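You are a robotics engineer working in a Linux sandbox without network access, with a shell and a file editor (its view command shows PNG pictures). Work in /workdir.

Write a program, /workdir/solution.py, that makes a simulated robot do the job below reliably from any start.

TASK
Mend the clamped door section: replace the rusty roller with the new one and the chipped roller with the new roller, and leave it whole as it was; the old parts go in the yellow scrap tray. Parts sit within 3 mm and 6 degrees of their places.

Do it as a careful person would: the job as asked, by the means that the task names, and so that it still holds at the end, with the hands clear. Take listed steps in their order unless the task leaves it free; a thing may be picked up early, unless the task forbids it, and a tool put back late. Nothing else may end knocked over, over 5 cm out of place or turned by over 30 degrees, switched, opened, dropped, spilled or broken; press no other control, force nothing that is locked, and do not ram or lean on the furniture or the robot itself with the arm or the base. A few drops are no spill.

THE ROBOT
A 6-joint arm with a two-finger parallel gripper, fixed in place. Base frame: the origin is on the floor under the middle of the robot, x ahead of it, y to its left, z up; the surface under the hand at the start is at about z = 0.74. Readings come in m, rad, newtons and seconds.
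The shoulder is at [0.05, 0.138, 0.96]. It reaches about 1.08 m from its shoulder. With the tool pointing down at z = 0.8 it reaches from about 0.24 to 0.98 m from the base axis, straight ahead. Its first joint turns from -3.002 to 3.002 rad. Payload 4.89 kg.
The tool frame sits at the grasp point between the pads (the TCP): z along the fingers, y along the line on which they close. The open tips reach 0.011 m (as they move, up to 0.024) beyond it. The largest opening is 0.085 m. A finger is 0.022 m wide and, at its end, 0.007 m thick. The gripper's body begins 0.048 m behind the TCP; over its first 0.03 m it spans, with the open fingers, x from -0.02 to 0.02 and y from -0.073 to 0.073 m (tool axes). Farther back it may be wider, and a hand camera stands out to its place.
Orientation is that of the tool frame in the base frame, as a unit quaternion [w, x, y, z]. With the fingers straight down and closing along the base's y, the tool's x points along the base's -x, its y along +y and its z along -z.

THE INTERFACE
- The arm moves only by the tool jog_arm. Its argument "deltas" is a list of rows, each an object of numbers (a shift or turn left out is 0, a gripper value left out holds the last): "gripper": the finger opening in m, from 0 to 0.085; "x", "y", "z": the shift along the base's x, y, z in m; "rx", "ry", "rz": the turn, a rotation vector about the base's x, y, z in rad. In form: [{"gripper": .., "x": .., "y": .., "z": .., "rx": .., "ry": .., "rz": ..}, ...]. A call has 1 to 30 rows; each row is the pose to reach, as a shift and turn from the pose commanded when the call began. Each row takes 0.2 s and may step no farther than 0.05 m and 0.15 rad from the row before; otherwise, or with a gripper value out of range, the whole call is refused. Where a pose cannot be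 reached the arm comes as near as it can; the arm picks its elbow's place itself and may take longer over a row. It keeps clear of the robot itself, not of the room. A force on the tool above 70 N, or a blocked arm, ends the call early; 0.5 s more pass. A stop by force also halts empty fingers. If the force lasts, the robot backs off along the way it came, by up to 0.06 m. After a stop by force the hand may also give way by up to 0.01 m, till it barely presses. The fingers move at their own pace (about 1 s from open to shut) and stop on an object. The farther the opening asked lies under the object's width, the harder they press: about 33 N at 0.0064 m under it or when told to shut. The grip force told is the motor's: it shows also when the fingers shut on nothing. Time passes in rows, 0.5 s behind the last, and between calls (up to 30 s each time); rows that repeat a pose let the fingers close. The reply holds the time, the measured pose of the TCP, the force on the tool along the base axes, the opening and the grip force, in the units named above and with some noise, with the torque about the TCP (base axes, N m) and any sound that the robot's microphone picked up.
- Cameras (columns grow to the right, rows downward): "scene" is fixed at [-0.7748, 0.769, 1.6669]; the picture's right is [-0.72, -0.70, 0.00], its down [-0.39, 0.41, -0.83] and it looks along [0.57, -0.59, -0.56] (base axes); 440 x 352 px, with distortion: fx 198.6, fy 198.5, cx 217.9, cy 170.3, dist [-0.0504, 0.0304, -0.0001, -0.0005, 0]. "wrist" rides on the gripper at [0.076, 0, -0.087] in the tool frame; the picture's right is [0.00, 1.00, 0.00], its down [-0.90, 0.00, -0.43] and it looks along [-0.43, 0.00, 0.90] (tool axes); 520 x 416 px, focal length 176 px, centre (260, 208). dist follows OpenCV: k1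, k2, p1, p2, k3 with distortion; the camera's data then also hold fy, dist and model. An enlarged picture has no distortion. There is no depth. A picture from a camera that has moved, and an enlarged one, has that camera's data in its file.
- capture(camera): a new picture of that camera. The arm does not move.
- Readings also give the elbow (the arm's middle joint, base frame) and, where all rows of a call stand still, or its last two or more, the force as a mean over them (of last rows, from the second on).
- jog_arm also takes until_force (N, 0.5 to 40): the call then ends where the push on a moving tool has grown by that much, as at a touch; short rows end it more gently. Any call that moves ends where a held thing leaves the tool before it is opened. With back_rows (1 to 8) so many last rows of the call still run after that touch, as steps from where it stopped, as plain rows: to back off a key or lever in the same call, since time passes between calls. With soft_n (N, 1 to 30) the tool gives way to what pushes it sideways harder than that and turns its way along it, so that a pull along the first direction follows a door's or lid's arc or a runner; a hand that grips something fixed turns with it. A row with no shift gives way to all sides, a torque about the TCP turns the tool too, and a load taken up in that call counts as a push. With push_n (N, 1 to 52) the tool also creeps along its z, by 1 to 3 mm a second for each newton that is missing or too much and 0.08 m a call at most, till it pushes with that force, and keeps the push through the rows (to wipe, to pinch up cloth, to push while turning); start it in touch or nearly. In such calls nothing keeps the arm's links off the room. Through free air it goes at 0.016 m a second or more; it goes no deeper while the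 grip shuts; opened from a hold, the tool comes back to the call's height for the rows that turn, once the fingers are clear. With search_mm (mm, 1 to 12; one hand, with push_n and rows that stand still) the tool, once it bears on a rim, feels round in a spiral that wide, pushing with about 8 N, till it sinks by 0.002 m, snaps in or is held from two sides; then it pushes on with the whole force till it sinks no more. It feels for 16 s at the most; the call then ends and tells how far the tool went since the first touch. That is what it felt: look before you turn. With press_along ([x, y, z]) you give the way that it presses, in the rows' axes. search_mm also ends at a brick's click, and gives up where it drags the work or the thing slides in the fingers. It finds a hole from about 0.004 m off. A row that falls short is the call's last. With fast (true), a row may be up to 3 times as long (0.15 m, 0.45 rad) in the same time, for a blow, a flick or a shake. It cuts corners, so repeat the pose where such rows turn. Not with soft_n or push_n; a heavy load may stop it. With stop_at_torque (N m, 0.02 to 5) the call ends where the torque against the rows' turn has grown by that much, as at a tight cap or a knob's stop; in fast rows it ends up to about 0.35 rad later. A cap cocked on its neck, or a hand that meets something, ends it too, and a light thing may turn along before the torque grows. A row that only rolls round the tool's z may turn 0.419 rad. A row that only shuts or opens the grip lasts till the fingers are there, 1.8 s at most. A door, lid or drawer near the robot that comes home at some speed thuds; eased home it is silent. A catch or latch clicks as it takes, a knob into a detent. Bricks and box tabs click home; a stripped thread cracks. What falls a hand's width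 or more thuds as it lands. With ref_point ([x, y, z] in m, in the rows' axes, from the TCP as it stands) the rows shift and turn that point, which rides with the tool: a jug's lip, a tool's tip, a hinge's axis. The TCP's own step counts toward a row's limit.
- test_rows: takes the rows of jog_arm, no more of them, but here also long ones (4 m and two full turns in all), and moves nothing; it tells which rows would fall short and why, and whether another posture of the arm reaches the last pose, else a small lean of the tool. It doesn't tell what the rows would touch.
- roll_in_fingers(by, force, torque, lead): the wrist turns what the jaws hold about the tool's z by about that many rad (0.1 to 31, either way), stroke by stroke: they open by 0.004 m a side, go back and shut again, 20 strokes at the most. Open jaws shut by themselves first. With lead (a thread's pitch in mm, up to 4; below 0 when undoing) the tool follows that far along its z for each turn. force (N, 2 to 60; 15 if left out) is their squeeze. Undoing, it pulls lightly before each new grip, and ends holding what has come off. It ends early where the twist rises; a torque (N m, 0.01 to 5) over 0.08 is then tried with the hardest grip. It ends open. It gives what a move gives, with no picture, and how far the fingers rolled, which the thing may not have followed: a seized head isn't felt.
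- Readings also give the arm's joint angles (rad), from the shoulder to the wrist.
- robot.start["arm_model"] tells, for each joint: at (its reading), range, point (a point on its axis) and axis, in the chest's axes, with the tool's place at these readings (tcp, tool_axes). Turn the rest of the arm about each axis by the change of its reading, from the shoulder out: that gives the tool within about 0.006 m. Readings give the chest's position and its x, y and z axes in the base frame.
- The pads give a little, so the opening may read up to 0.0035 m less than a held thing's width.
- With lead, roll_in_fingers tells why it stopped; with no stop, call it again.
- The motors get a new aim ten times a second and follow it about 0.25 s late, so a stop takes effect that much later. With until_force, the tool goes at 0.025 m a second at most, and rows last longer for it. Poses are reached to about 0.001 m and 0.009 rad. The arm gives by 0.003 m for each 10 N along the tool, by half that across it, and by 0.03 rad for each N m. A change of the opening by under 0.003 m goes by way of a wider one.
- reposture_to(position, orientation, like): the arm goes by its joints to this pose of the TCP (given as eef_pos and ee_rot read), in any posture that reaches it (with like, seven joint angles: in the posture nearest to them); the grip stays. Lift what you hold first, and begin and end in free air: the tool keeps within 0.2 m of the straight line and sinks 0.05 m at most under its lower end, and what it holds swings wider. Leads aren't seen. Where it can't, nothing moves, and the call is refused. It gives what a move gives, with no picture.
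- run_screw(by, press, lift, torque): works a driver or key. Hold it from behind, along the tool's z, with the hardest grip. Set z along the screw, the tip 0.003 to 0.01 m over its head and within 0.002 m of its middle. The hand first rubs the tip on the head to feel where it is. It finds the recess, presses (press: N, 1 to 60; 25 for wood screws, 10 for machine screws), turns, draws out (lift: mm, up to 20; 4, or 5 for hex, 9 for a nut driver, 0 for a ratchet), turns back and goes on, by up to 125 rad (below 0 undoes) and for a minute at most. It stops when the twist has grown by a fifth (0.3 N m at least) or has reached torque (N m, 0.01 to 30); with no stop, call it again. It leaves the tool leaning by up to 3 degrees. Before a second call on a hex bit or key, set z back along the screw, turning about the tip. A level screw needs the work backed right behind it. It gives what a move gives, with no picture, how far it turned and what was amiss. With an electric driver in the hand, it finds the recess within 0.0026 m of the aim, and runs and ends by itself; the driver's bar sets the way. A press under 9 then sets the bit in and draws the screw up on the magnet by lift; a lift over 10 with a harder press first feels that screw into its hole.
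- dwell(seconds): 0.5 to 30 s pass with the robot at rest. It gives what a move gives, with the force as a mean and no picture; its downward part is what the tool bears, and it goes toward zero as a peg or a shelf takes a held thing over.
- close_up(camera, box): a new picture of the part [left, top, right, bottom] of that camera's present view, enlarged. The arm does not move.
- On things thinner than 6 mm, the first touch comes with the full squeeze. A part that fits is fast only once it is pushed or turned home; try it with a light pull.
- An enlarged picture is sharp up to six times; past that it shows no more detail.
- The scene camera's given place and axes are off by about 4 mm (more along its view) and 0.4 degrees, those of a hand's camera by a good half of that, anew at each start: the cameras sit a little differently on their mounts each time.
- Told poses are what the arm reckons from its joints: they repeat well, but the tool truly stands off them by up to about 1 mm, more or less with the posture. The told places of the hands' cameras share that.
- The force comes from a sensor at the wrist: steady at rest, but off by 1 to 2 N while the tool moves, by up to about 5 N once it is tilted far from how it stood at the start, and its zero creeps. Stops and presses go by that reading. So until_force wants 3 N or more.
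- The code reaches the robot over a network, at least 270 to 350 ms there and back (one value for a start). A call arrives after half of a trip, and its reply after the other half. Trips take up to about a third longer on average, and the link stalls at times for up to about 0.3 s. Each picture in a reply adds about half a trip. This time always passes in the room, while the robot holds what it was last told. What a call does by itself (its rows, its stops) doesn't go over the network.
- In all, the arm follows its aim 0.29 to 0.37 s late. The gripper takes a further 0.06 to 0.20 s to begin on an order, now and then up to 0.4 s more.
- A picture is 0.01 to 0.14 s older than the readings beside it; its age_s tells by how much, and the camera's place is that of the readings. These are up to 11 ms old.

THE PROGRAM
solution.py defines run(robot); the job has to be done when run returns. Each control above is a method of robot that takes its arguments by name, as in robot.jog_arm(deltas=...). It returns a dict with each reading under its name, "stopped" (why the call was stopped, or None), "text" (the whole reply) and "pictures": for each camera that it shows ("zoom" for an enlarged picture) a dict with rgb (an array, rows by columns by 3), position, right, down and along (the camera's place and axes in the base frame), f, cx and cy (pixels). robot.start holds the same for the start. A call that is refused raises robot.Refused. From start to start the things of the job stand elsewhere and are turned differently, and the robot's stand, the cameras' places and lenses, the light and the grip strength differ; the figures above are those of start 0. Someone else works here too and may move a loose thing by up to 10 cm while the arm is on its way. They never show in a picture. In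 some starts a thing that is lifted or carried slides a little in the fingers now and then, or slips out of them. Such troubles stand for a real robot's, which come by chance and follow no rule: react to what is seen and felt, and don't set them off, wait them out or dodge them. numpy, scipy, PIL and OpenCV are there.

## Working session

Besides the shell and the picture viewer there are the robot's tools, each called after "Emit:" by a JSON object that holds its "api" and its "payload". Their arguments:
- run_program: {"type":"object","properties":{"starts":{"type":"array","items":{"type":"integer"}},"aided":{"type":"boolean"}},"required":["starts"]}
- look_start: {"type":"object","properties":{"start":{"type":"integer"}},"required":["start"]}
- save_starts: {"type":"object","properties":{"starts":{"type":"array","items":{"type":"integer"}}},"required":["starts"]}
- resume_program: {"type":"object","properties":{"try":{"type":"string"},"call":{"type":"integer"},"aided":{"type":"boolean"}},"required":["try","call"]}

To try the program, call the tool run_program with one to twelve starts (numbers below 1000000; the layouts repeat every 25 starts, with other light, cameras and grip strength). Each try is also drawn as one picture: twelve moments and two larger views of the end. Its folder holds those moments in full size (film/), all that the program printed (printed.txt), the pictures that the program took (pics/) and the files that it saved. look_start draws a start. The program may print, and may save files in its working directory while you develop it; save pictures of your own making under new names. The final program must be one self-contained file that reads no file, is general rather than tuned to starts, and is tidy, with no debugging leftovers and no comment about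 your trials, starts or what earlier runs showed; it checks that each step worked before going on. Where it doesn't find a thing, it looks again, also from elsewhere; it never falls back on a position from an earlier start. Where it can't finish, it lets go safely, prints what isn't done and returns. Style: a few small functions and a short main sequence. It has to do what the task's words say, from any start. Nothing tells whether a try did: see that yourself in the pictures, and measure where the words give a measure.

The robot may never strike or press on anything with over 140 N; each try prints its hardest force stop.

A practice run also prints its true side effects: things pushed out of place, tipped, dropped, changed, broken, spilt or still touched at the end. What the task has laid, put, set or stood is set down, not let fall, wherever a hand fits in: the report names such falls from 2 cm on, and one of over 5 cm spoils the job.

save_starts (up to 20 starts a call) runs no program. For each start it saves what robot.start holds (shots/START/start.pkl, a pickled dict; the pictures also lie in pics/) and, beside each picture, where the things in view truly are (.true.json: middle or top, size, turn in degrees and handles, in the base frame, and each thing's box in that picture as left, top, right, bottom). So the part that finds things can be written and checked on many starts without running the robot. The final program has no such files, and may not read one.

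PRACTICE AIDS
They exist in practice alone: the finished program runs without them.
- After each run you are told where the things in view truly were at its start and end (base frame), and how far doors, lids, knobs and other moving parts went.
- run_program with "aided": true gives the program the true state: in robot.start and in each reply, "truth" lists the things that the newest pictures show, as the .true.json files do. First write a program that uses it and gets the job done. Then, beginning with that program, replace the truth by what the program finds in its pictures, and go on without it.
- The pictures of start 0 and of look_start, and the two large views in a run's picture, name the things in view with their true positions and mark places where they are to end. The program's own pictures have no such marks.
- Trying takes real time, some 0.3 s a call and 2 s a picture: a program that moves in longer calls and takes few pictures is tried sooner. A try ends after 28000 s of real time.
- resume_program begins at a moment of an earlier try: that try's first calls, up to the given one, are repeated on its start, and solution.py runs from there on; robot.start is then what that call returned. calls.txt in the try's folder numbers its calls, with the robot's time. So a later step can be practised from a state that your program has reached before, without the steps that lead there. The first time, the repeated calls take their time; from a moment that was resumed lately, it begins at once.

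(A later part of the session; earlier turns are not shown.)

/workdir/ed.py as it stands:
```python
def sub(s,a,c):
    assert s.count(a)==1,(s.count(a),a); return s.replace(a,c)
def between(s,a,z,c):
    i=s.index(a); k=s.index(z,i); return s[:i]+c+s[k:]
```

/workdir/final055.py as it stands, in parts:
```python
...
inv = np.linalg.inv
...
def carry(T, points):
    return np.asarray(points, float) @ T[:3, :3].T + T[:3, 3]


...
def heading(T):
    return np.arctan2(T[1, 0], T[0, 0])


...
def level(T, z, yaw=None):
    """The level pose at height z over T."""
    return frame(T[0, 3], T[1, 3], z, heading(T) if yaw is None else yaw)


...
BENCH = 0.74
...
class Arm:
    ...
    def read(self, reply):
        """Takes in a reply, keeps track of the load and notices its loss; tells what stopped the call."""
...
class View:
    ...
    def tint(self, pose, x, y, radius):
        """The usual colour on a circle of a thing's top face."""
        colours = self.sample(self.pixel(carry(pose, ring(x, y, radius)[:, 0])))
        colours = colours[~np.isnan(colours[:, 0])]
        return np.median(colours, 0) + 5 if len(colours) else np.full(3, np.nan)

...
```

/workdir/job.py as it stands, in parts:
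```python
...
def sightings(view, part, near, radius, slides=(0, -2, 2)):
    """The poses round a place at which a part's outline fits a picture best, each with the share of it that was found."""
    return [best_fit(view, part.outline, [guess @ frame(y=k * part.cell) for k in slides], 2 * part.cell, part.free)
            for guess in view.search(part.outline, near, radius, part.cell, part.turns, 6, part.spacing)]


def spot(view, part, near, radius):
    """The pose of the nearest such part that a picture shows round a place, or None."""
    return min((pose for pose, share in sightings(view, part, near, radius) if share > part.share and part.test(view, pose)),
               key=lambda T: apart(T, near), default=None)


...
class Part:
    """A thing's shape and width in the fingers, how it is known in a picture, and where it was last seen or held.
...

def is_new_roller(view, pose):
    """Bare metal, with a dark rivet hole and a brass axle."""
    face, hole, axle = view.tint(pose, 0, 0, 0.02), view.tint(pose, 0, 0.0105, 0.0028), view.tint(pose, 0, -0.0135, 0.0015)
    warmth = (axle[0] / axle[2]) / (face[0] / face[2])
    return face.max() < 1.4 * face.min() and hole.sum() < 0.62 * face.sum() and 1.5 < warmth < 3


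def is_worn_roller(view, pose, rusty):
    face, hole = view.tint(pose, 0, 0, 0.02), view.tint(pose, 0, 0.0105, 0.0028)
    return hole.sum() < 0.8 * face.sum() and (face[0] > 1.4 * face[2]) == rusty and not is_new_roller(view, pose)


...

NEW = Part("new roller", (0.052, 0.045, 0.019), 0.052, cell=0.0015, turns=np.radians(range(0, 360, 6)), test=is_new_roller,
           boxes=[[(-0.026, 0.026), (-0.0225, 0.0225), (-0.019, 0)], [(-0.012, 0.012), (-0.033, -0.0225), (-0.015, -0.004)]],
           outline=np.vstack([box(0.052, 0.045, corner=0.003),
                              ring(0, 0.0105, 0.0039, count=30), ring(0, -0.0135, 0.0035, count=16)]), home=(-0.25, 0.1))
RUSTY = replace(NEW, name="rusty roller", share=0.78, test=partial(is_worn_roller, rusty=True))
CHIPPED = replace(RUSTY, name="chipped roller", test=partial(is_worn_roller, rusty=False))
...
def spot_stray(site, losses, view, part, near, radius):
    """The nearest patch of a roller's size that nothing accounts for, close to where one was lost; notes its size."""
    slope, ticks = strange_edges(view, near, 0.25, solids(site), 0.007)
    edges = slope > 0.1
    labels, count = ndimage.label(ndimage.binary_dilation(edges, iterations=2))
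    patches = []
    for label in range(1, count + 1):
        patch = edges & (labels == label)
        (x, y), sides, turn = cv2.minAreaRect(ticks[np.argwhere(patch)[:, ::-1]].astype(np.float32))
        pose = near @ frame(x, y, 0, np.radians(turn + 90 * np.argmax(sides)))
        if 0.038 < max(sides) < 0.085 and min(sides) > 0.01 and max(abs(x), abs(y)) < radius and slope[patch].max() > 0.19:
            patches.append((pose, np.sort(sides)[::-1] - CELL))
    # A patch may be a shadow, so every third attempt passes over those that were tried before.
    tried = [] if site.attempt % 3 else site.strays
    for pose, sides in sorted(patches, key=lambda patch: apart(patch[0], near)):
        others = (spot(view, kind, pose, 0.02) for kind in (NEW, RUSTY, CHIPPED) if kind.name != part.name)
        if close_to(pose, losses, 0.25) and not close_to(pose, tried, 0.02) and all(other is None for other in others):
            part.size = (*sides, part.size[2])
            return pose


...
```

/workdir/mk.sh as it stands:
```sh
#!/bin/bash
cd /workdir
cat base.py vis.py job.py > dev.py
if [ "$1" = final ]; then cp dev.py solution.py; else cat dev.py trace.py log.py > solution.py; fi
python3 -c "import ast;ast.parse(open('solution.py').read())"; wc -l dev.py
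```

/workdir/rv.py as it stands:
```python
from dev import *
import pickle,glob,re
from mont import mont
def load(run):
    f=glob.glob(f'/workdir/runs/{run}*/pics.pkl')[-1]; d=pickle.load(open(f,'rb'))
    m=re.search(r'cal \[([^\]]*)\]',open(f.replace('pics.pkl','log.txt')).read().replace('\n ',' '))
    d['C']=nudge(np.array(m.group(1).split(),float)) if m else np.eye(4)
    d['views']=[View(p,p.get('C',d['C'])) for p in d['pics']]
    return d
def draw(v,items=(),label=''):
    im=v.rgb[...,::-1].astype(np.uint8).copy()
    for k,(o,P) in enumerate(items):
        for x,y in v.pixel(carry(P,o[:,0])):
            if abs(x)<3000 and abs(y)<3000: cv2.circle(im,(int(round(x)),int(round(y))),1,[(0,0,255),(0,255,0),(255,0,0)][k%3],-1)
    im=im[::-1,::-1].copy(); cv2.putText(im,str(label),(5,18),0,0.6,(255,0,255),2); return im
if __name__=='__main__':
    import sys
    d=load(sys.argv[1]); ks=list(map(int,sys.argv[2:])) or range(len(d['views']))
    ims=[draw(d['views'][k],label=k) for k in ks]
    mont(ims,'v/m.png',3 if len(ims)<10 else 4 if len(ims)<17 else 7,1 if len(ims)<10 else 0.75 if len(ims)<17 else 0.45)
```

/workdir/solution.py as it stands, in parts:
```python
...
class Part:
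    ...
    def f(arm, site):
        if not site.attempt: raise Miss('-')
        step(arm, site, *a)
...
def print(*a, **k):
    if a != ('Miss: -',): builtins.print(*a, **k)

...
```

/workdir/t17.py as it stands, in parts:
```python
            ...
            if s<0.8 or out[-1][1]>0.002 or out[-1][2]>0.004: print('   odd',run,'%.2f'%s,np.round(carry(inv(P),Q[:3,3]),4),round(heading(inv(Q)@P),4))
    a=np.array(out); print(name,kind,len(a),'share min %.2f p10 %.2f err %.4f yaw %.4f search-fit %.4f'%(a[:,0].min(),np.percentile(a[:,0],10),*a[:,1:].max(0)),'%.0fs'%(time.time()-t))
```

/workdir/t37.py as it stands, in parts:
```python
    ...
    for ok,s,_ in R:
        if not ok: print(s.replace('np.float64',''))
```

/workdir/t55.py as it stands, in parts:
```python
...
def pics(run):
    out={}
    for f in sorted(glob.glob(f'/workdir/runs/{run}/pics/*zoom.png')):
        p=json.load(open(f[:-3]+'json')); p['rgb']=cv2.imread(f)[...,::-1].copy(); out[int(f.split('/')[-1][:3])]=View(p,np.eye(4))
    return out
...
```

View /workdir/v/m.png

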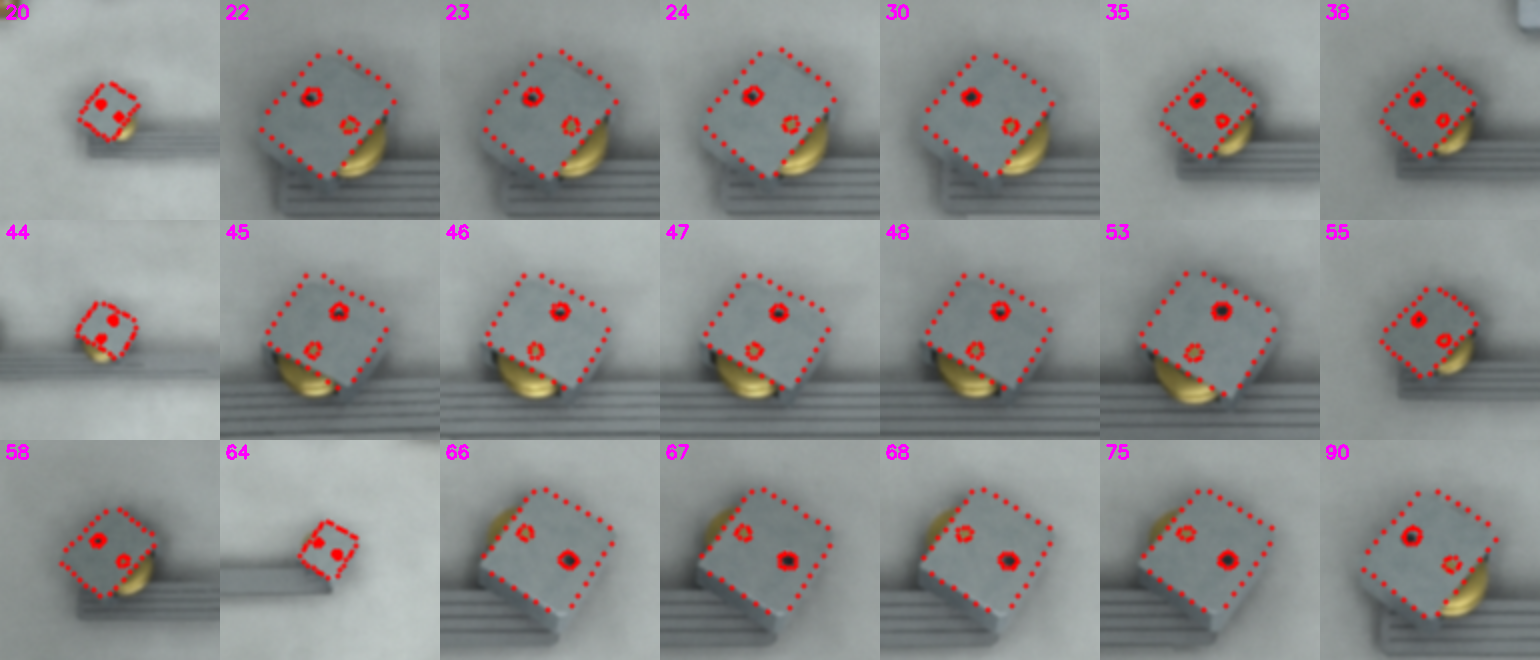

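```bash
cd /workdir && python3 - <<'E'
from ed import *
s=open('job.py').read()
s=sub(s,'''def is_new_roller(view, pose):
    """Bare metal, with a dark rivet hole and a brass axle."""
    face, hole, axle = view.tint(pose, 0, 0, 0.02), view.tint(pose, 0, 0.0105, 0.0028), view.tint(pose, 0, -0.0135, 0.0015)
    warmth = (axle[0] / axle[2]) / (face[0] / face[2])
    return face.max() < 1.4 * face.min() and hole.sum() < 0.62 * face.sum() and 1.5 < warmth < 3


def is_worn_roller(view, pose, rusty):
    face, hole = view.tint(pose, 0, 0, 0.02), view.tint(pose, 0, 0.0105, 0.0028)
    return hole.sum() < 0.8 * face.sum() and (face[0] > 1.4 * face[2]) == rusty and not is_new_roller(view, pose)
''','''def spot_roller(view, part, near, radius):
    """The nearest such roller, taken as level; one that has fallen may lean on something."""
    pose = spot(view, replace(part, free=range(6)) if part.upset else part, near, radius)
    return None if pose is None else level(pose, near[2, 3])


def hole_shade(view, pose):
    """How bright a roller's rivet hole is against its face."""
    return min(view.tint(pose, 0, 0.0105, r).sum() for r in (0.0028, 0.0012)) / view.tint(pose, 0, 0, 0.02).sum()


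def is_new_roller(view, pose):
    """Bare metal, with a dark rivet hole and a brass axle."""
    face, axle = view.tint(pose, 0, 0, 0.02), view.tint(pose, 0, -0.0135, 0.0015)
    warmth = (axle[0] / axle[2]) / (face[0] / face[2])
    return face.max() < 1.4 * face.min() and hole_shade(view, pose) < 0.62 and 1.5 < warmth < 3


def is_worn_roller(view, pose, rusty):
    red, _, blue = view.tint(pose, 0, 0, 0.02)
    return hole_shade(view, pose) < 0.8 and (red > 1.4 * blue) == rusty and not is_new_roller(view, pose)
''')
s=sub(s,'''NEW = Part("new roller", (0.052, 0.045, 0.019), 0.052, cell=0.0015, turns=np.radians(range(0, 360, 6)), test=is_new_roller,
''','''NEW = Part("new roller", (0.052, 0.045, 0.019), 0.052, cell=0.0015, turns=np.radians(range(0, 360, 6)),
           test=is_new_roller, spot=spot_roller,
''')
s=sub(s,'''    edges = slope > 0.1
    labels, count''','''    # Long edges along the door are the strip's or the bench's.
    lines = ndimage.binary_opening(ndimage.binary_dilation(slope > 0.1, np.ones((3, 1))), np.ones((1, 33)))
    edges = (slope > 0.1) & ~ndimage.binary_dilation(lines, np.ones((3, 15)))
    labels, count''')
open('job.py','w').write(s)
E
./mk.sh final; cp final055.py solution.py; cat > t68.py <<'E'
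from rv import *
import glob, collections, multiprocessing as mp, final055 as old
cv2.setNumThreads(1)
def work(run):
    try: d=load(run)
    except Exception: return []
    D=d['D']; out=[]
    ks=[k for k,P in enumerate(d['pics']) if P.get('truth') and not P.get('load') and P['T'][2,3]>0.98 and k>7 and 220<d['views'][k].f<500]
    for k in ks[::max(1,len(ks)//14)]:
        v=d['views'][k]; P=d['pics'][k]
        near=level(P['T'],BENCH+0.019,heading(D))
        S=sightings(v,replace(NEW,free=range(6)),near,0.22); S3=sightings(v,NEW,near,0.22)
        for part,op in ((NEW,old.NEW),(RUSTY,old.RUSTY),(CHIPPED,old.CHIPPED)):
            T=[t for t in P['truth'] if t['name']==part.name and 'centre' in t]
            for mode,SS,pp in (('6',S,part),('3',S3,part),('old',S3,op)):
                got=[(p,s) for p,s in SS if s>pp.share and pp.test(v,p)]
                for p,s in got:
                    if not any(np.linalg.norm(p[:2,3]-t['centre'][:2])<0.02 for t in T):
                        n=min((t for t in P['truth'] if 'centre' in t),key=lambda t:np.linalg.norm(p[:2,3]-t['centre'][:2]))
                        out.append(('FP',mode,part.name,run,k,round(s,2),n['name'],np.round(carry(inv(D),p[:3,3]),2).tolist()))
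                for t in T:
                    c=carry(inv(D),t['centre'])
                    if t['centre'][2]<0.77 and np.linalg.norm(near[:2,3]-t['centre'][:2])<0.12 and (t['tilt']<45 or t['tilt']>135) and c[1]<-0.06:
                        e=min([np.linalg.norm(p[:2,3]-t['centre'][:2]) for p,s in got]+[1])
                        out.append(('hit' if e<0.02 else 'miss',mode,part.name,'flat' if t['tilt'] in(0,1,179,180) else 'tilt',e))
    return out
if __name__=='__main__':
    runs=[f.split('/')[1] for f in sorted(glob.glob('runs/0[345]*/pics.pkl'))]
    with mp.Pool(8) as p: R=sum(p.map(work,runs,1),[])
    c=collections.Counter((r[2][:3],r[3],r[1],r[0]) for r in R if r[0]!='FP')
    for key in sorted({k[:3] for k in c}): print(key,c[key+('hit',)],c[key+('miss',)],'err %.4f'%np.percentile([r[4] for r in R if r[0]=='hit' and (r[2][:3],r[3],r[1])==key]+[0],95))
    print(collections.Counter((r[1],r[2]) for r in R if r[0]=='FP'))
    for r in [r for r in R if r[0]=='FP' and r[1]=='6'][:14]: print(r[2:])
E
nproc; time OMP_NUM_THREADS=1 python3 t68.py
```

```text
1297 dev.py
2
Still running in the background as job /tmp/bash_jobs.1000/f649a00c7790 (pid 14370).
```

```bash
cat /tmp/bash_jobs.1000/f649a00c7790/stdout /tmp/bash_jobs.1000/f649a00c7790/stderr; ps aux | grep t68 | head -12 | cut -c1-110; free -m
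```

```text
1297 dev.py
2
agent    14612  0.0  0.0   4320  2632 ?        S    11:29   0:00 grep t68
               total        used        free      shared  buff/cache   available
Mem:            3984        2201        1715          13         311        1782
Swap:              0           0           0
```

```bash
cat /tmp/bash_jobs.1000/f649a00c7790/stdout | sed 's/np.float64//' | cut -c1-260; head -c 300 /tmp/bash_jobs.1000/f649a00c7790/stderr
```

```text
1297 dev.py
2
('chi', 'flat', '3') 14 1 err 0.0021
('chi', 'flat', '6') 14 1 err 0.0037
('chi', 'flat', 'old') 14 1 err 0.0021
('chi', 'tilt', '3') 2 1 err 0.0077
('chi', 'tilt', '6') 3 0 err 0.0061
('chi', 'tilt', 'old') 2 1 err 0.0077
('new', 'flat', '3') 137 18 err 0.0029
('new', 'flat', '6') 138 17 err 0.0030
('new', 'flat', 'old') 137 18 err 0.0029
('new', 'tilt', '3') 8 5 err 0.0062
('new', 'tilt', '6') 9 4 err 0.0043
('new', 'tilt', 'old') 3 10 err 0.0057
('rus', 'flat', '3') 43 0 err 0.0029
('rus', 'flat', '6') 43 0 err 0.0027
('rus', 'flat', 'old') 43 0 err 0.0029
('rus', 'tilt', '3') 1 8 err 0.0011
('rus', 'tilt', '6') 8 1 err 0.0042
('rus', 'tilt', 'old') 1 8 err 0.0011
Counter({('6', 'chipped roller'): 187, ('3', 'chipped roller'): 148, ('old', 'chipped roller'): 137, ('6', 'rusty roller'): 57, ('3', 'rusty roller'): 18, ('old', 'rusty roller'): 16, ('3', 'new roller'): 2, ('old', 'new roller'): 2, ('6', 'new roller'): 1})
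('chipped roller', '030_start163', 29, (0.88), 'push rivet', [0.1, 0.06, 0.76])
('chipped roller', '030_start163', 89, (0.81), 'rusty roller', [-0.06, 0.07, 0.75])
('rusty roller', '030_start163', 149, (0.81), 'leaflet', [-0.71, 0.31, 0.77])
('chipped roller', '032_start157', 8, (0.98), 'new roller', [-0.13, -0.11, 0.76])
('chipped roller', '032_start157', 16, (0.96), 'new roller', [-0.13, -0.11, 0.75])
('chipped roller', '032_start157', 28, (0.79), 'rusty roller wheel', [0.23, 0.02, 0.74])
('chipped roller', '032_start157', 30, (0.91), 'new roller', [-0.13, -0.11, 0.76])
('rusty roller', '032_start157', 35, (0.78), 'chipped roller wheel', [0.27, -0.06, 0.77])
('chipped roller', '032_start157', 35, (0.97), 'new roller', [-0.13, -0.11, 0.76])
('chipped roller', '032_start161', 16, (0.87), 'end block', [-0.47, 0.02, 0.75])
('chipped roller', '032_start167', 11, (0.81), 'push rivet', [0.2, 0.03, 0.75])
('chipped roller', '032_start167', 20, (0.83), 'new roller', [-0.16, 0.01, 0.75])
('chipped roller', '032_start167', 29, (0.79), 'chipped roller wheel', [0.13, 0.01, 0.75])
('chipped roller', '032_start167', 30, (0.81), 'end block', [-0.46, 0.02, 0.76])

real	25m18.907s
user	46m19.953s
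sys	0m58.346s
```

```bash
cd /workdir && ls && cat mk.sh && cat mkx.sh && diff job10.py job.py; wc -l base.py vis.py job.py job10.py final055.py; cmp solution.py final055.py
```

```text
base.py
base0.py
base1.py
base2.py
base3.py
base4.py
base5.py
base6.py
base7.py
base8.py
base9.py
cal.pkl
cal.py
cases.pkl
dat.py
dev.py
dev0.py
dev_before.py
e10.py
e11.py
e12.py
e13.py
e14.py
e15.py
e16.py
e8.py
e9.py
ed.py
ex.py
final049.py
final055.py
good038.py
job.py
job0.py
job1.py
job10.py
job2.py
job3.py
job4.py
job5.py
job6.py
job7.py
job8.py
job9.py
lay.py
lg.sh
lib0.py
log.py
mk.sh
mkx.sh
mont.py
pics
rivets.pkl
runs
rv.py
shots
sm.py
solution.py
start0
strips.pkl
t1.py
t10.py
t11.py
t12.py
t13.py
t14.py
t15.py
t16.py
t17.py
t18.py
t19.py
t2.py
t20.py
t21.py
t21b.py
t22.py
t23.pkl
t23.py
t24.py
t25.py
t3.py
t30.py
t31.py
t32.py
t33.py
t34.py
t35.py
t36.py
t37.py
t38.py
t39.py
t4.py
t40.py
t41.py
t42.py
t43.py
t44.py
t45.py
t46.py
t47.py
t48.py
t49.py
t5.py
t50.py
t51.py
t52.py
t53.py
t54.py
t55.py
t56.py
t57.py
t58.py
t59.py
t6.py
t60.py
t61.py
t62.py
t63.py
t64.py
t65.py
t66.py
t67.py
t68.py
t7.py
t8.py
t9.py
tools.py
trace.py
trays.pkl
v
vis.py
vis0.py
vis1.py
vis3.py
vis4.py
vis6.py
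vis7.py
vis8.py
vis9.py
x0.py
x1.py
x2.py
x3.py
x4.py
x5.py
x6.py
x7.py
x8.py
#!/bin/bash
cd /workdir
cat base.py vis.py job.py > dev.py
if [ "$1" = final ]; then cp dev.py solution.py; else cat dev.py trace.py log.py > solution.py; fi
python3 -c "import ast;ast.parse(open('solution.py').read())"; wc -l dev.py
#!/bin/bash
cd /workdir
cat base.py vis.py job.py > dev.py
cat dev.py trace.py x0.py $1 log.py | sed 's/attempt in range(10):/attempt in range(5):/' > solution.py
python3 -c "import ast;ast.parse(open('solution.py').read())"
85a86,96
> def spot_roller(view, part, near, radius):
>     """The nearest such roller, taken as level; one that has fallen may lean on something."""
>     pose = spot(view, replace(part, free=range(6)) if part.upset else part, near, radius)
>     return None if pose is None else level(pose, near[2, 3])
> 
> 
> def hole_shade(view, pose):
>     """How bright a roller's rivet hole is against its face."""
>     return min(view.tint(pose, 0, 0.0105, r).sum() for r in (0.0028, 0.0012)) / view.tint(pose, 0, 0, 0.02).sum()
> 
> 
88c99
<     face, hole, axle = view.tint(pose, 0, 0, 0.02), view.tint(pose, 0, 0.0105, 0.0028), view.tint(pose, 0, -0.0135, 0.0015)
---
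>     face, axle = view.tint(pose, 0, 0, 0.02), view.tint(pose, 0, -0.0135, 0.0015)
90c101
<     return face.max() < 1.4 * face.min() and hole.sum() < 0.62 * face.sum() and 1.5 < warmth < 3
---
>     return face.max() < 1.4 * face.min() and hole_shade(view, pose) < 0.62 and 1.5 < warmth < 3
94,95c105,106
<     face, hole = view.tint(pose, 0, 0, 0.02), view.tint(pose, 0, 0.0105, 0.0028)
<     return hole.sum() < 0.8 * face.sum() and (face[0] > 1.4 * face[2]) == rusty and not is_new_roller(view, pose)
---
>     red, _, blue = view.tint(pose, 0, 0, 0.02)
>     return hole_shade(view, pose) < 0.8 and (red > 1.4 * blue) == rusty and not is_new_roller(view, pose)
135c146,147
< NEW = Part("new roller", (0.052, 0.045, 0.019), 0.052, cell=0.0015, turns=np.radians(range(0, 360, 6)), test=is_new_roller,
---
> NEW = Part("new roller", (0.052, 0.045, 0.019), 0.052, cell=0.0015, turns=np.radians(range(0, 360, 6)),
>            test=is_new_roller, spot=spot_roller,
385c397,399
<     edges = slope > 0.1
---
>     # Long edges along the door are the strip's or the bench's.
>     lines = ndimage.binary_opening(ndimage.binary_dilation(slope > 0.1, np.ones((3, 1))), np.ones((1, 33)))
>     edges = (slope > 0.1) & ~ndimage.binary_dilation(lines, np.ones((3, 15)))
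551a566,573
> def drag(arm, tool, shift):
>     """Presses the shut fingers on what lies on the bench under a tool pose, and draws it along by a level shift."""
>     tool = level(tool, BENCH + fingertip(0), heading(tool @ inv(DOWN))) @ DOWN
>     travel(arm, frame(z=0.06) @ tool, gripper=0)
>     if arm.feel(frame(z=0.005) @ tool, 4):
>         arm.move(frame(*shift) @ arm.aim, 0.004, push_n=6)
> 
> 
566,569c588
<         tool = level(site.door @ frame(x, min(y, -0.038)), BENCH + fingertip(0)) @ DOWN
<         travel(arm, frame(z=0.04) @ tool, gripper=0)
<         arm.feel(frame(z=0.005) @ tool, 4)
<         arm.move(frame(*(-0.1 - y) * site.door[:3, 1]) @ arm.aim, 0.004, push_n=6)
---
>         drag(arm, site.door @ frame(x, min(y, -0.038)) @ DOWN, (-0.1 - y) * site.door[:2, 1])
634a654,662
> def drag_clear(arm, clearance, part):
>     """Draws a part away from what it lies against, pressing as near its middle as there is room for the hand."""
>     points = hand(0)
>     presses = [(part.pose @ frame(x, y, fingertip(0), turn) @ DOWN, points, 0.2 * np.hypot(x, y))
>                for x, y in product((-0.012, 0, 0.012), repeat=2) for turn in np.radians(range(0, 360, 45))]
>     tool = roomiest(arm, clearance, presses, 0.006)[0]
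>     drag(arm, tool, 1.5 * way_out(arm, clearance, part, inv(part.pose) @ tool, points)[:2, 3])
> 
> 
639,640c667,674
<     tool, points, _, opening = roomiest(arm, clearance, loose_grips(guise), (0.012, 0.004, 0.008, 0.002)[site.attempt % 4])
<     if clearance(carry(tool, points)) < -0.004:
---
>     margin = (0.012, 0.004, 0.008, 0.002)[site.attempt % 4]
>     tool, points, cost, opening = roomiest(arm, clearance, loose_grips(guise), margin)
>     cramped, roller = clearance(carry(tool, points)) < -0.004, part.width == NEW.width
>     # A roller that can only be pinched by its corners tends to squirt out of the fingers.
>     if roller and (cramped or cost > 0.024) and site.attempt % 2 and guise.pose[2, 3] < DOOR_TOP:
>         part.pose, part.upset = guise.pose, True
>         return drag_clear(arm, clearance, guise)
>     if cramped:
645c679
<     if part.width == NEW.width and opening < 0.06:
---
>     if roller and opening < 0.06:
681a716,719
>     # In falling it may have knocked the parked strip aside.
>     if roller.upset:
>         arm.rise(CLEAR + 0.04)
>         look(arm, site.strip, site.strip.pose, 0.06)
   232 base.py
   110 vis.py
   955 job.py
   917 job10.py
  1259 final055.py
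  3473 total
```

```bash
cd /workdir && cat base.py vis.py
```

```text
"""Mends the clamped door section: both worn rollers out, two new ones in."""
from dataclasses import dataclass, replace
from functools import partial
from itertools import product
from types import SimpleNamespace

import cv2
import numpy as np
from scipy import ndimage
from scipy.optimize import least_squares
from scipy.spatial.transform import Rotation

inv = np.linalg.inv


class Miss(Exception):
    """A step did not work out."""


# ---------------------------------------------------------------- geometry

def frame(x=0.0, y=0.0, z=0.0, yaw=0.0, pitch=0.0, roll=0.0):
    """A pose as a 4 x 4 matrix."""
    T = np.eye(4)
    T[:3, :3] = Rotation.from_euler("ZYX", [yaw, pitch, roll]).as_matrix()
    T[:3, 3] = x, y, z
    return T


def nudge(step):
    """A pose from a shift and a rotation vector."""
    T = frame(*step[:3])
    T[:3, :3] = Rotation.from_rotvec(step[3:6]).as_matrix()
    return T


def carry(T, points):
    return np.asarray(points, float) @ T[:3, :3].T + T[:3, 3]


def rotvec(T):
    return Rotation.from_matrix(T[:3, :3]).as_rotvec()


def heading(T):
    return np.arctan2(T[1, 0], T[0, 0])


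def apart(A, B):
    return np.linalg.norm(A[:3, 3] - B[:3, 3])


def level(T, z, yaw=None):
    """The level pose at height z over T."""
    return frame(T[0, 3], T[1, 3], z, heading(T) if yaw is None else yaw)


def close_to(T, places, reach):
    """Whether a pose is within reach of one of the places, as seen from above."""
    return any(apart(level(T, place[2, 3]), place) < reach for place in places)


def camera_pose(picture):
    T = frame(*picture["position"])
    T[:3, :3] = np.transpose([picture["right"], picture["down"], picture["along"]])
    return T


def line(a, b, z=0.0, gap=0.003):
    """Points along an edge, each as place and tangent."""
    a, b = np.array([*a, z]), np.array([*b, z])
    length = np.linalg.norm(b - a)
    count = max(2, round(length / gap))
    return np.array([[a + (b - a) * (k + 0.5) / count, (b - a) / length] for k in range(count)])


def box(width, depth, z=0.0, gap=0.003, corner=0.002):
    x, y, c = width / 2, depth / 2, corner
    return np.vstack([line((c - x, s * y), (x - c, s * y), z, gap) for s in (-1, 1)]
                     + [line((s * x, c - y), (s * x, y - c), z, gap) for s in (-1, 1)])


def ring(x, y, radius, z=0.0, count=24):
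    turns = np.linspace(0, 2 * np.pi, count, endpoint=False)
    return np.array([[(x + radius * np.cos(t), y + radius * np.sin(t), z), (-np.sin(t), np.cos(t), 0)] for t in turns])


def cloud(x, y, z, gap=0.004):
    """Points that fill a box given by its three ranges."""
    return np.array(list(product(*(np.linspace(a, b, int(abs(b - a) / gap) + 2) for a, b in (x, y, z)))))


# Fingers down and closing along a thing's x, the camera on its -y side.
DOWN = frame(yaw=np.pi / 2, pitch=np.pi)
DOWNWARD = np.array([0.0, 0.0, -1.0])
BENCH = 0.74
# How much wider than a part the fingers open round it.
PLAY = 0.014


# ---------------------------------------------------------------- arm

class Arm:
    """The robot's controls in terms of poses. `load` is the part in the fingers, `hold` its pose in the tool frame."""

    def __init__(self, robot):
        self.robot, self.load, self.hold, self.snapped, self.losses = robot, None, None, False, []
        self.read(robot.start)
        self.aim = self.pose
        joint = np.array(robot.start["arm_model"]["point"]) + robot.start["chest position"]
        axis = np.array(robot.start["arm_model"]["axis"][1])
        flat = joint - np.outer((joint - joint[0]) @ axis, axis)
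        self.root, self.offset = joint[0], (joint[5] - joint[0]) @ axis
        self.span = np.linalg.norm(flat[3] - flat[1]) + np.linalg.norm(flat[4] - flat[3])
        self.wrist = np.linalg.norm((joint[6] - joint[5]) @ np.cross(axis, self.pose[:3, 2]))
        self.hand = (self.pose[:3, 3] - joint[5]) @ self.pose[:3, 2]
        self.lens = robot.start["pictures"]["wrist"]
        self.mount = inv(self.pose) @ camera_pose(self.lens)
        self.correction = np.eye(4)

    def read(self, reply):
        """Takes in a reply, keeps track of the load and notices its loss; tells what stopped the call."""
        self.pose = frame(*reply["eef_pos"])
        self.pose[:3, :3] = Rotation.from_quat(np.roll(reply["ee_rot"], -1)).as_matrix()
        self.width = reply["gripper_width"]
        self.snapped |= "snap" in reply.get("text", "")
        if self.load:
            self.load.pose = self.pose @ self.hold
            if self.width < 0.002 or "left the tool" in reply["text"]:
                part, self.load, self.aim = self.load, None, self.pose
                part.upset = True
                self.losses.append(part.pose)
                raise Miss(f"the {part.name} slipped out of the fingers")
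        return reply.get("stopped")

    def posture(self, T):
        """How far the arm is stretched (1 is straight) and the last joint's angle at a tool pose."""
        w = T[:3, 3] - self.hand * T[:3, 2] - self.root
        swing = np.arctan2(w[1], w[0]) - np.arcsin(min(1, self.offset / np.hypot(w[0], w[1])))
        axis = np.array([-np.sin(swing), np.cos(swing), 0])
        out = np.cross(T[:3, 2], axis)
        out /= np.linalg.norm(out)
        stretch = np.linalg.norm(w - self.offset * axis - self.wrist * out) / self.span
        return stretch, np.arctan2(out @ T[:3, 1], -out @ T[:3, 0])

    def reaches(self, *poses):
        return all(0.2 < stretch < 0.988 and abs(roll) < 2.98 for stretch, roll in map(self.posture, poses))

    def within_reach(self, T, most=0.99):
        """The nearest pose toward or away from the arm's foot at which it is neither folded nor stretched too far."""
        x, y, _ = self.root - T[:3, 3]
        poses = (frame(share * x, share * y) @ T for share in sorted(np.arange(-100, 100) / 200, key=abs))
        return next((pose for pose in poses if 0.2 < self.posture(pose)[0] < most), T)

    def move(self, goal, step=0.04, gripper=None, **options):
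        """Goes straight to a pose, rolling the hand the way round that the last joint allows; tells what stopped it."""
        start = self.aim
        roll = self.posture(goal)[1] - self.posture(start)[1]
        shift = goal[:3, 3] - start[:3, 3]
        swing = rotvec(goal @ frame(yaw=-roll) @ inv(start))
        count = int(max(np.linalg.norm(shift) / step, (abs(roll) + np.linalg.norm(swing)) / 0.13)) + 1
        path = [nudge([0, 0, 0, *swing * s]) @ start @ frame(yaw=roll * s) for s in np.arange(1, count + 1) / count]
        for k, T in enumerate(path):
            T[:3, 3] = start[:3, 3] + shift * (k + 1) / count
        path = [self.within_reach(T, np.inf) for T in path[:-1]] + [goal, goal]
        for leg in (path[k:k + 22] for k in range(0, len(path), 22)):
            deltas = (np.r_[(T - self.aim)[:3, 3], rotvec(T @ inv(self.aim))].tolist() for T in leg)
            rows = [dict(zip(("x", "y", "z", "rx", "ry", "rz"), delta)) for delta in deltas]
            if gripper is not None:
                rows[0]["gripper"] = gripper
            stopped = self.read(self.robot.jog_arm(deltas=rows, **options))
            self.aim = leg[-1]
            if stopped or apart(self.aim, self.pose) > 0.01:
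                self.aim = self.pose
                return stopped or "the arm fell short"
        # Rows count from the commanded pose, which is not told: the readings pull its estimate along.
        if apart(self.aim, self.pose) < 0.002:
            lag = inv(self.aim) @ self.pose
            self.aim = self.aim @ nudge(0.35 * np.r_[lag[:3, 3], rotvec(lag)])

    def go(self, goal, gripper=None):
        stopped = self.move(goal, 0.02 if self.load else 0.04, gripper)
        if stopped:
            raise Miss(stopped)

    def feel(self, goal, force, step=0.002):
        """Creeps toward a pose; tells whether something stopped the hand."""
        return self.move(goal, step, until_force=force)

    def grip(self, opening):
        self.read(self.robot.jog_arm(deltas=[{"gripper": opening}, {}, {}]))

    def release(self):
        self.load = None
        self.grip(min(0.085, self.width + PLAY))

    def push_in(self, seat, along, force, slack):
        """Pushes the load along a way into its seat, spiralling on the rim if need be; tells whether it got there."""
        def seated():
            return (seat - self.load.pose)[:3, 3] @ along < slack

        self.snapped = False
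        self.feel(frame(*0.008 * along) @ seat @ inv(self.hold), force)
        if not seated():
            self.read(self.robot.jog_arm(deltas=[{}] * 3, push_n=max(8, force), search_mm=5, press_along=along.tolist()))
            self.aim = self.pose
        return seated()

    def rise(self, z):
        """Goes up to at least that height, drawing in as far as its reach asks for."""
        if self.pose[2, 3] < z - 0.002:
            self.go(self.within_reach(frame(z=z - self.aim[2, 3]) @ self.aim))

    def hover(self, place, height):
        """Points the hand at a place from that high above it, leaning if need be; tells whether it could."""
        for lean in sorted(np.arange(-0.4, 1.0, 0.1), key=abs):
            T = place @ frame(roll=lean) @ frame(z=height / np.cos(lean)) @ DOWN
            if self.reaches(T):
                self.go(T)
                return True
        return False

    def zoom(self, place, radius):
        """An enlarged picture of what lies round a place."""
        x, y, z = carry(inv(self.pose @ self.mount), place[:3, 3])
        rows, columns = self.lens["rgb"].shape[:2]
        half = np.clip(self.lens["f"] * radius / z, rows / 12, rows / 2) * np.array([columns / rows, 1])
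        middle = np.array([self.lens["cx"], self.lens["cy"]]) + self.lens["f"] * np.array([x, y]) / z
        middle = np.clip(middle, half, [columns, rows] - half)
        window = np.round([*middle - half, *middle + half]).astype(int).tolist()
        return View(self.robot.close_up(camera="wrist", box=window)["pictures"]["zoom"], self.correction)


# ---------------------------------------------------------------- pictures

class View:
    """A picture with the camera's pose."""

    def __init__(self, picture, correction):
        self.picture, self.rgb = picture, picture["rgb"].astype(np.float32)
        self.f, self.middle = picture["f"], np.array([picture["cx"], picture["cy"]]) - 0.5
        self.camera = camera_pose(picture) @ correction

    def pixel(self, points):
        p = carry(inv(self.camera), points)
        return self.middle + self.f * p[..., :2] / np.maximum(p[..., 2:], 1e-3)

    def sample(self, pixels):
        """The colours at these pixels; NaN outside the picture."""
        grid = pixels.astype(np.float32).reshape(-1, pixels.shape[-2], 2)
        colours = cv2.remap(self.rgb, grid, None, cv2.INTER_LINEAR, borderValue=(np.nan,) * 3)
        return colours.reshape(*pixels.shape[:-1], 3)

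    def beside_hand(self, points):
        """The colours at these points; NaN from the fingertips on, where the hand may hide them."""
        pixels = self.pixel(points)
        pixels[pixels[..., 1] > self.middle[1] + 0.09 * self.f] = -9
        return self.sample(pixels)

    def colours(self, points):
        """The colours at those of the points that are in plain view."""
        colours = self.beside_hand(points)
        return colours[~np.isnan(colours[:, 0])]

    def tint(self, pose, x, y, radius):
        """The usual colour on a circle of a thing's top face."""
        colours = self.sample(self.pixel(carry(pose, ring(x, y, radius)[:, 0])))
        colours = colours[~np.isnan(colours[:, 0])]
        return np.median(colours, 0) + 5 if len(colours) else np.full(3, np.nan)

    def plan(self, plane, radius, cell):
        """The picture down to the fingertips as seen from straight above on a plane, rows along its y."""
        ticks = np.arange(-round(radius / cell), round(radius / cell) + 1) * cell
        x, y = np.meshgrid(ticks, ticks)
        return self.beside_hand(carry(plane, np.dstack([x, y, 0 * x]))), ticks

    def search(self, outline, plane, radius, cell, turns, count=1, spacing=0.01):
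        """The poses on a plane at which an outline best meets the picture's edges."""
        half = int(np.linalg.norm(outline[:, 0], axis=1).max() / cell) + 1
        image, ticks = self.plan(plane, radius + half * cell, cell)
        image, ticks = np.log(image + 20), ticks[half:]
        gx, gy = (np.nan_to_num(cv2.Sobel(image, -1, *d) / 8) for d in ((1, 0), (0, 1)))
        field = ((gx + 1j * gy) ** 2).sum(2) / ((gx ** 2 + gy ** 2).sum(2) + 0.001)
        field = cv2.GaussianBlur(np.dstack([field.real, field.imag]).astype(np.float32), (0, 0), 0.7)
        scores = []
        for turn in turns:
            place, tangent = (carry(frame(yaw=turn), outline[:, k]) for k in (0, 1))
            across = -(tangent[:, 0] + 1j * tangent[:, 1]) ** 2 / len(outline)
            template = np.zeros((2 * half + 1, 2 * half + 1, 2), np.float32)
            column, row = (np.round(place[:, :2] / cell).astype(int) + half).T
            np.add.at(template, (row, column), np.c_[across.real, across.imag])
            scores.append(cv2.matchTemplate(field, template, cv2.TM_CCORR))
        best, which = np.max(scores, 0), np.argmax(scores, 0)
        rows, columns = np.nonzero(best == ndimage.maximum_filter(best, int(spacing / cell)))
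        order = np.argsort(-best[rows, columns])[:count]
        return [plane @ frame(ticks[c], ticks[r], 0, turns[which[r, c]]) for r, c in zip(rows[order], columns[order])]

    def edges(self, outline, pose, reach):
        """For each point of an outline: the nearest clear edge across it, the way across, how clear it is,
        and whether the picture shows it."""
        points = carry(pose, outline[:, 0])
        at = self.pixel(points)
        along = self.pixel(carry(pose, outline[:, 0] + 1e-4 * outline[:, 1])) - at
        along /= np.linalg.norm(along, axis=1, keepdims=True)
        across = along[:, ::-1] * (1, -1)
        reach = max(1.5, reach * self.f / np.linalg.norm(points - self.camera[:3, 3], axis=1).min())
        steps = np.arange(-int(2 * reach) - 6, int(2 * reach) + 7) / 2
        lines = at[:, None] + steps[:, None] * across[:, None]
        profile = np.log(np.mean([self.sample(lines + k * along[:, None]) for k in (-1, 0, 1)], 0) + 20)
        slope = np.nan_to_num(np.linalg.norm(ndimage.gaussian_filter1d(profile, 1.6, 1, 1), axis=2)) * 2
        peak = (slope >= np.roll(slope, 1, 1)) & (slope > np.roll(slope, -1, 1)) & (abs(steps) <= reach)
        merit = peak * slope / (slope + 0.03) * np.exp(-(steps / reach) ** 2)
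        k = np.clip(merit.argmax(1), 1, len(steps) - 2)
        a, b, c = (slope[np.arange(len(k)), k + d] for d in (-1, 0, 1))
        offset = steps[k] + np.clip((a - c) / (a - 2 * b + c - 1e-9), -1, 1) / 4
        clear = (merit.max(1) > 0) * b ** 2 / (b ** 2 + 0.015 ** 2)
        return at + offset[:, None] * across, across, clear, ~np.isnan(profile).any((1, 2))


def fit(views, outline, pose, reach=0.004, free=(0, 1, 5)):
    """Draws an outline onto the edges in the views; gives its pose and the share of it that was found."""
    def moved(x):
        step = np.zeros(6)
        step[list(free)] = x
        return pose @ nudge(step)

    def misses(x):
        points = carry(moved(x), outline[:, 0])
        return ((np.vstack([view.pixel(points) for view in views]) - at) * across).sum(1)

    for reach in np.geomspace(reach, 0.0008, 4):
        at, across, clear, shown = map(np.concatenate, zip(*(view.edges(outline, pose, reach) for view in views)))
        x = least_squares(lambda x: np.r_[misses(x) * clear, 20 * x], np.zeros(len(free)), loss="cauchy",
                          f_scale=reach * 600, x_scale=1e-3).x
        share = np.sum(clear * shown * (abs(misses(x)) < 1.5)) / max(shown.sum(), 0.4 * len(outline))
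        pose = moved(x)
    return pose, share


def best_fit(view, outline, guesses, *options):
    return max((fit([view], outline, guess, *options) for guess in guesses), key=lambda found: found[1])
```

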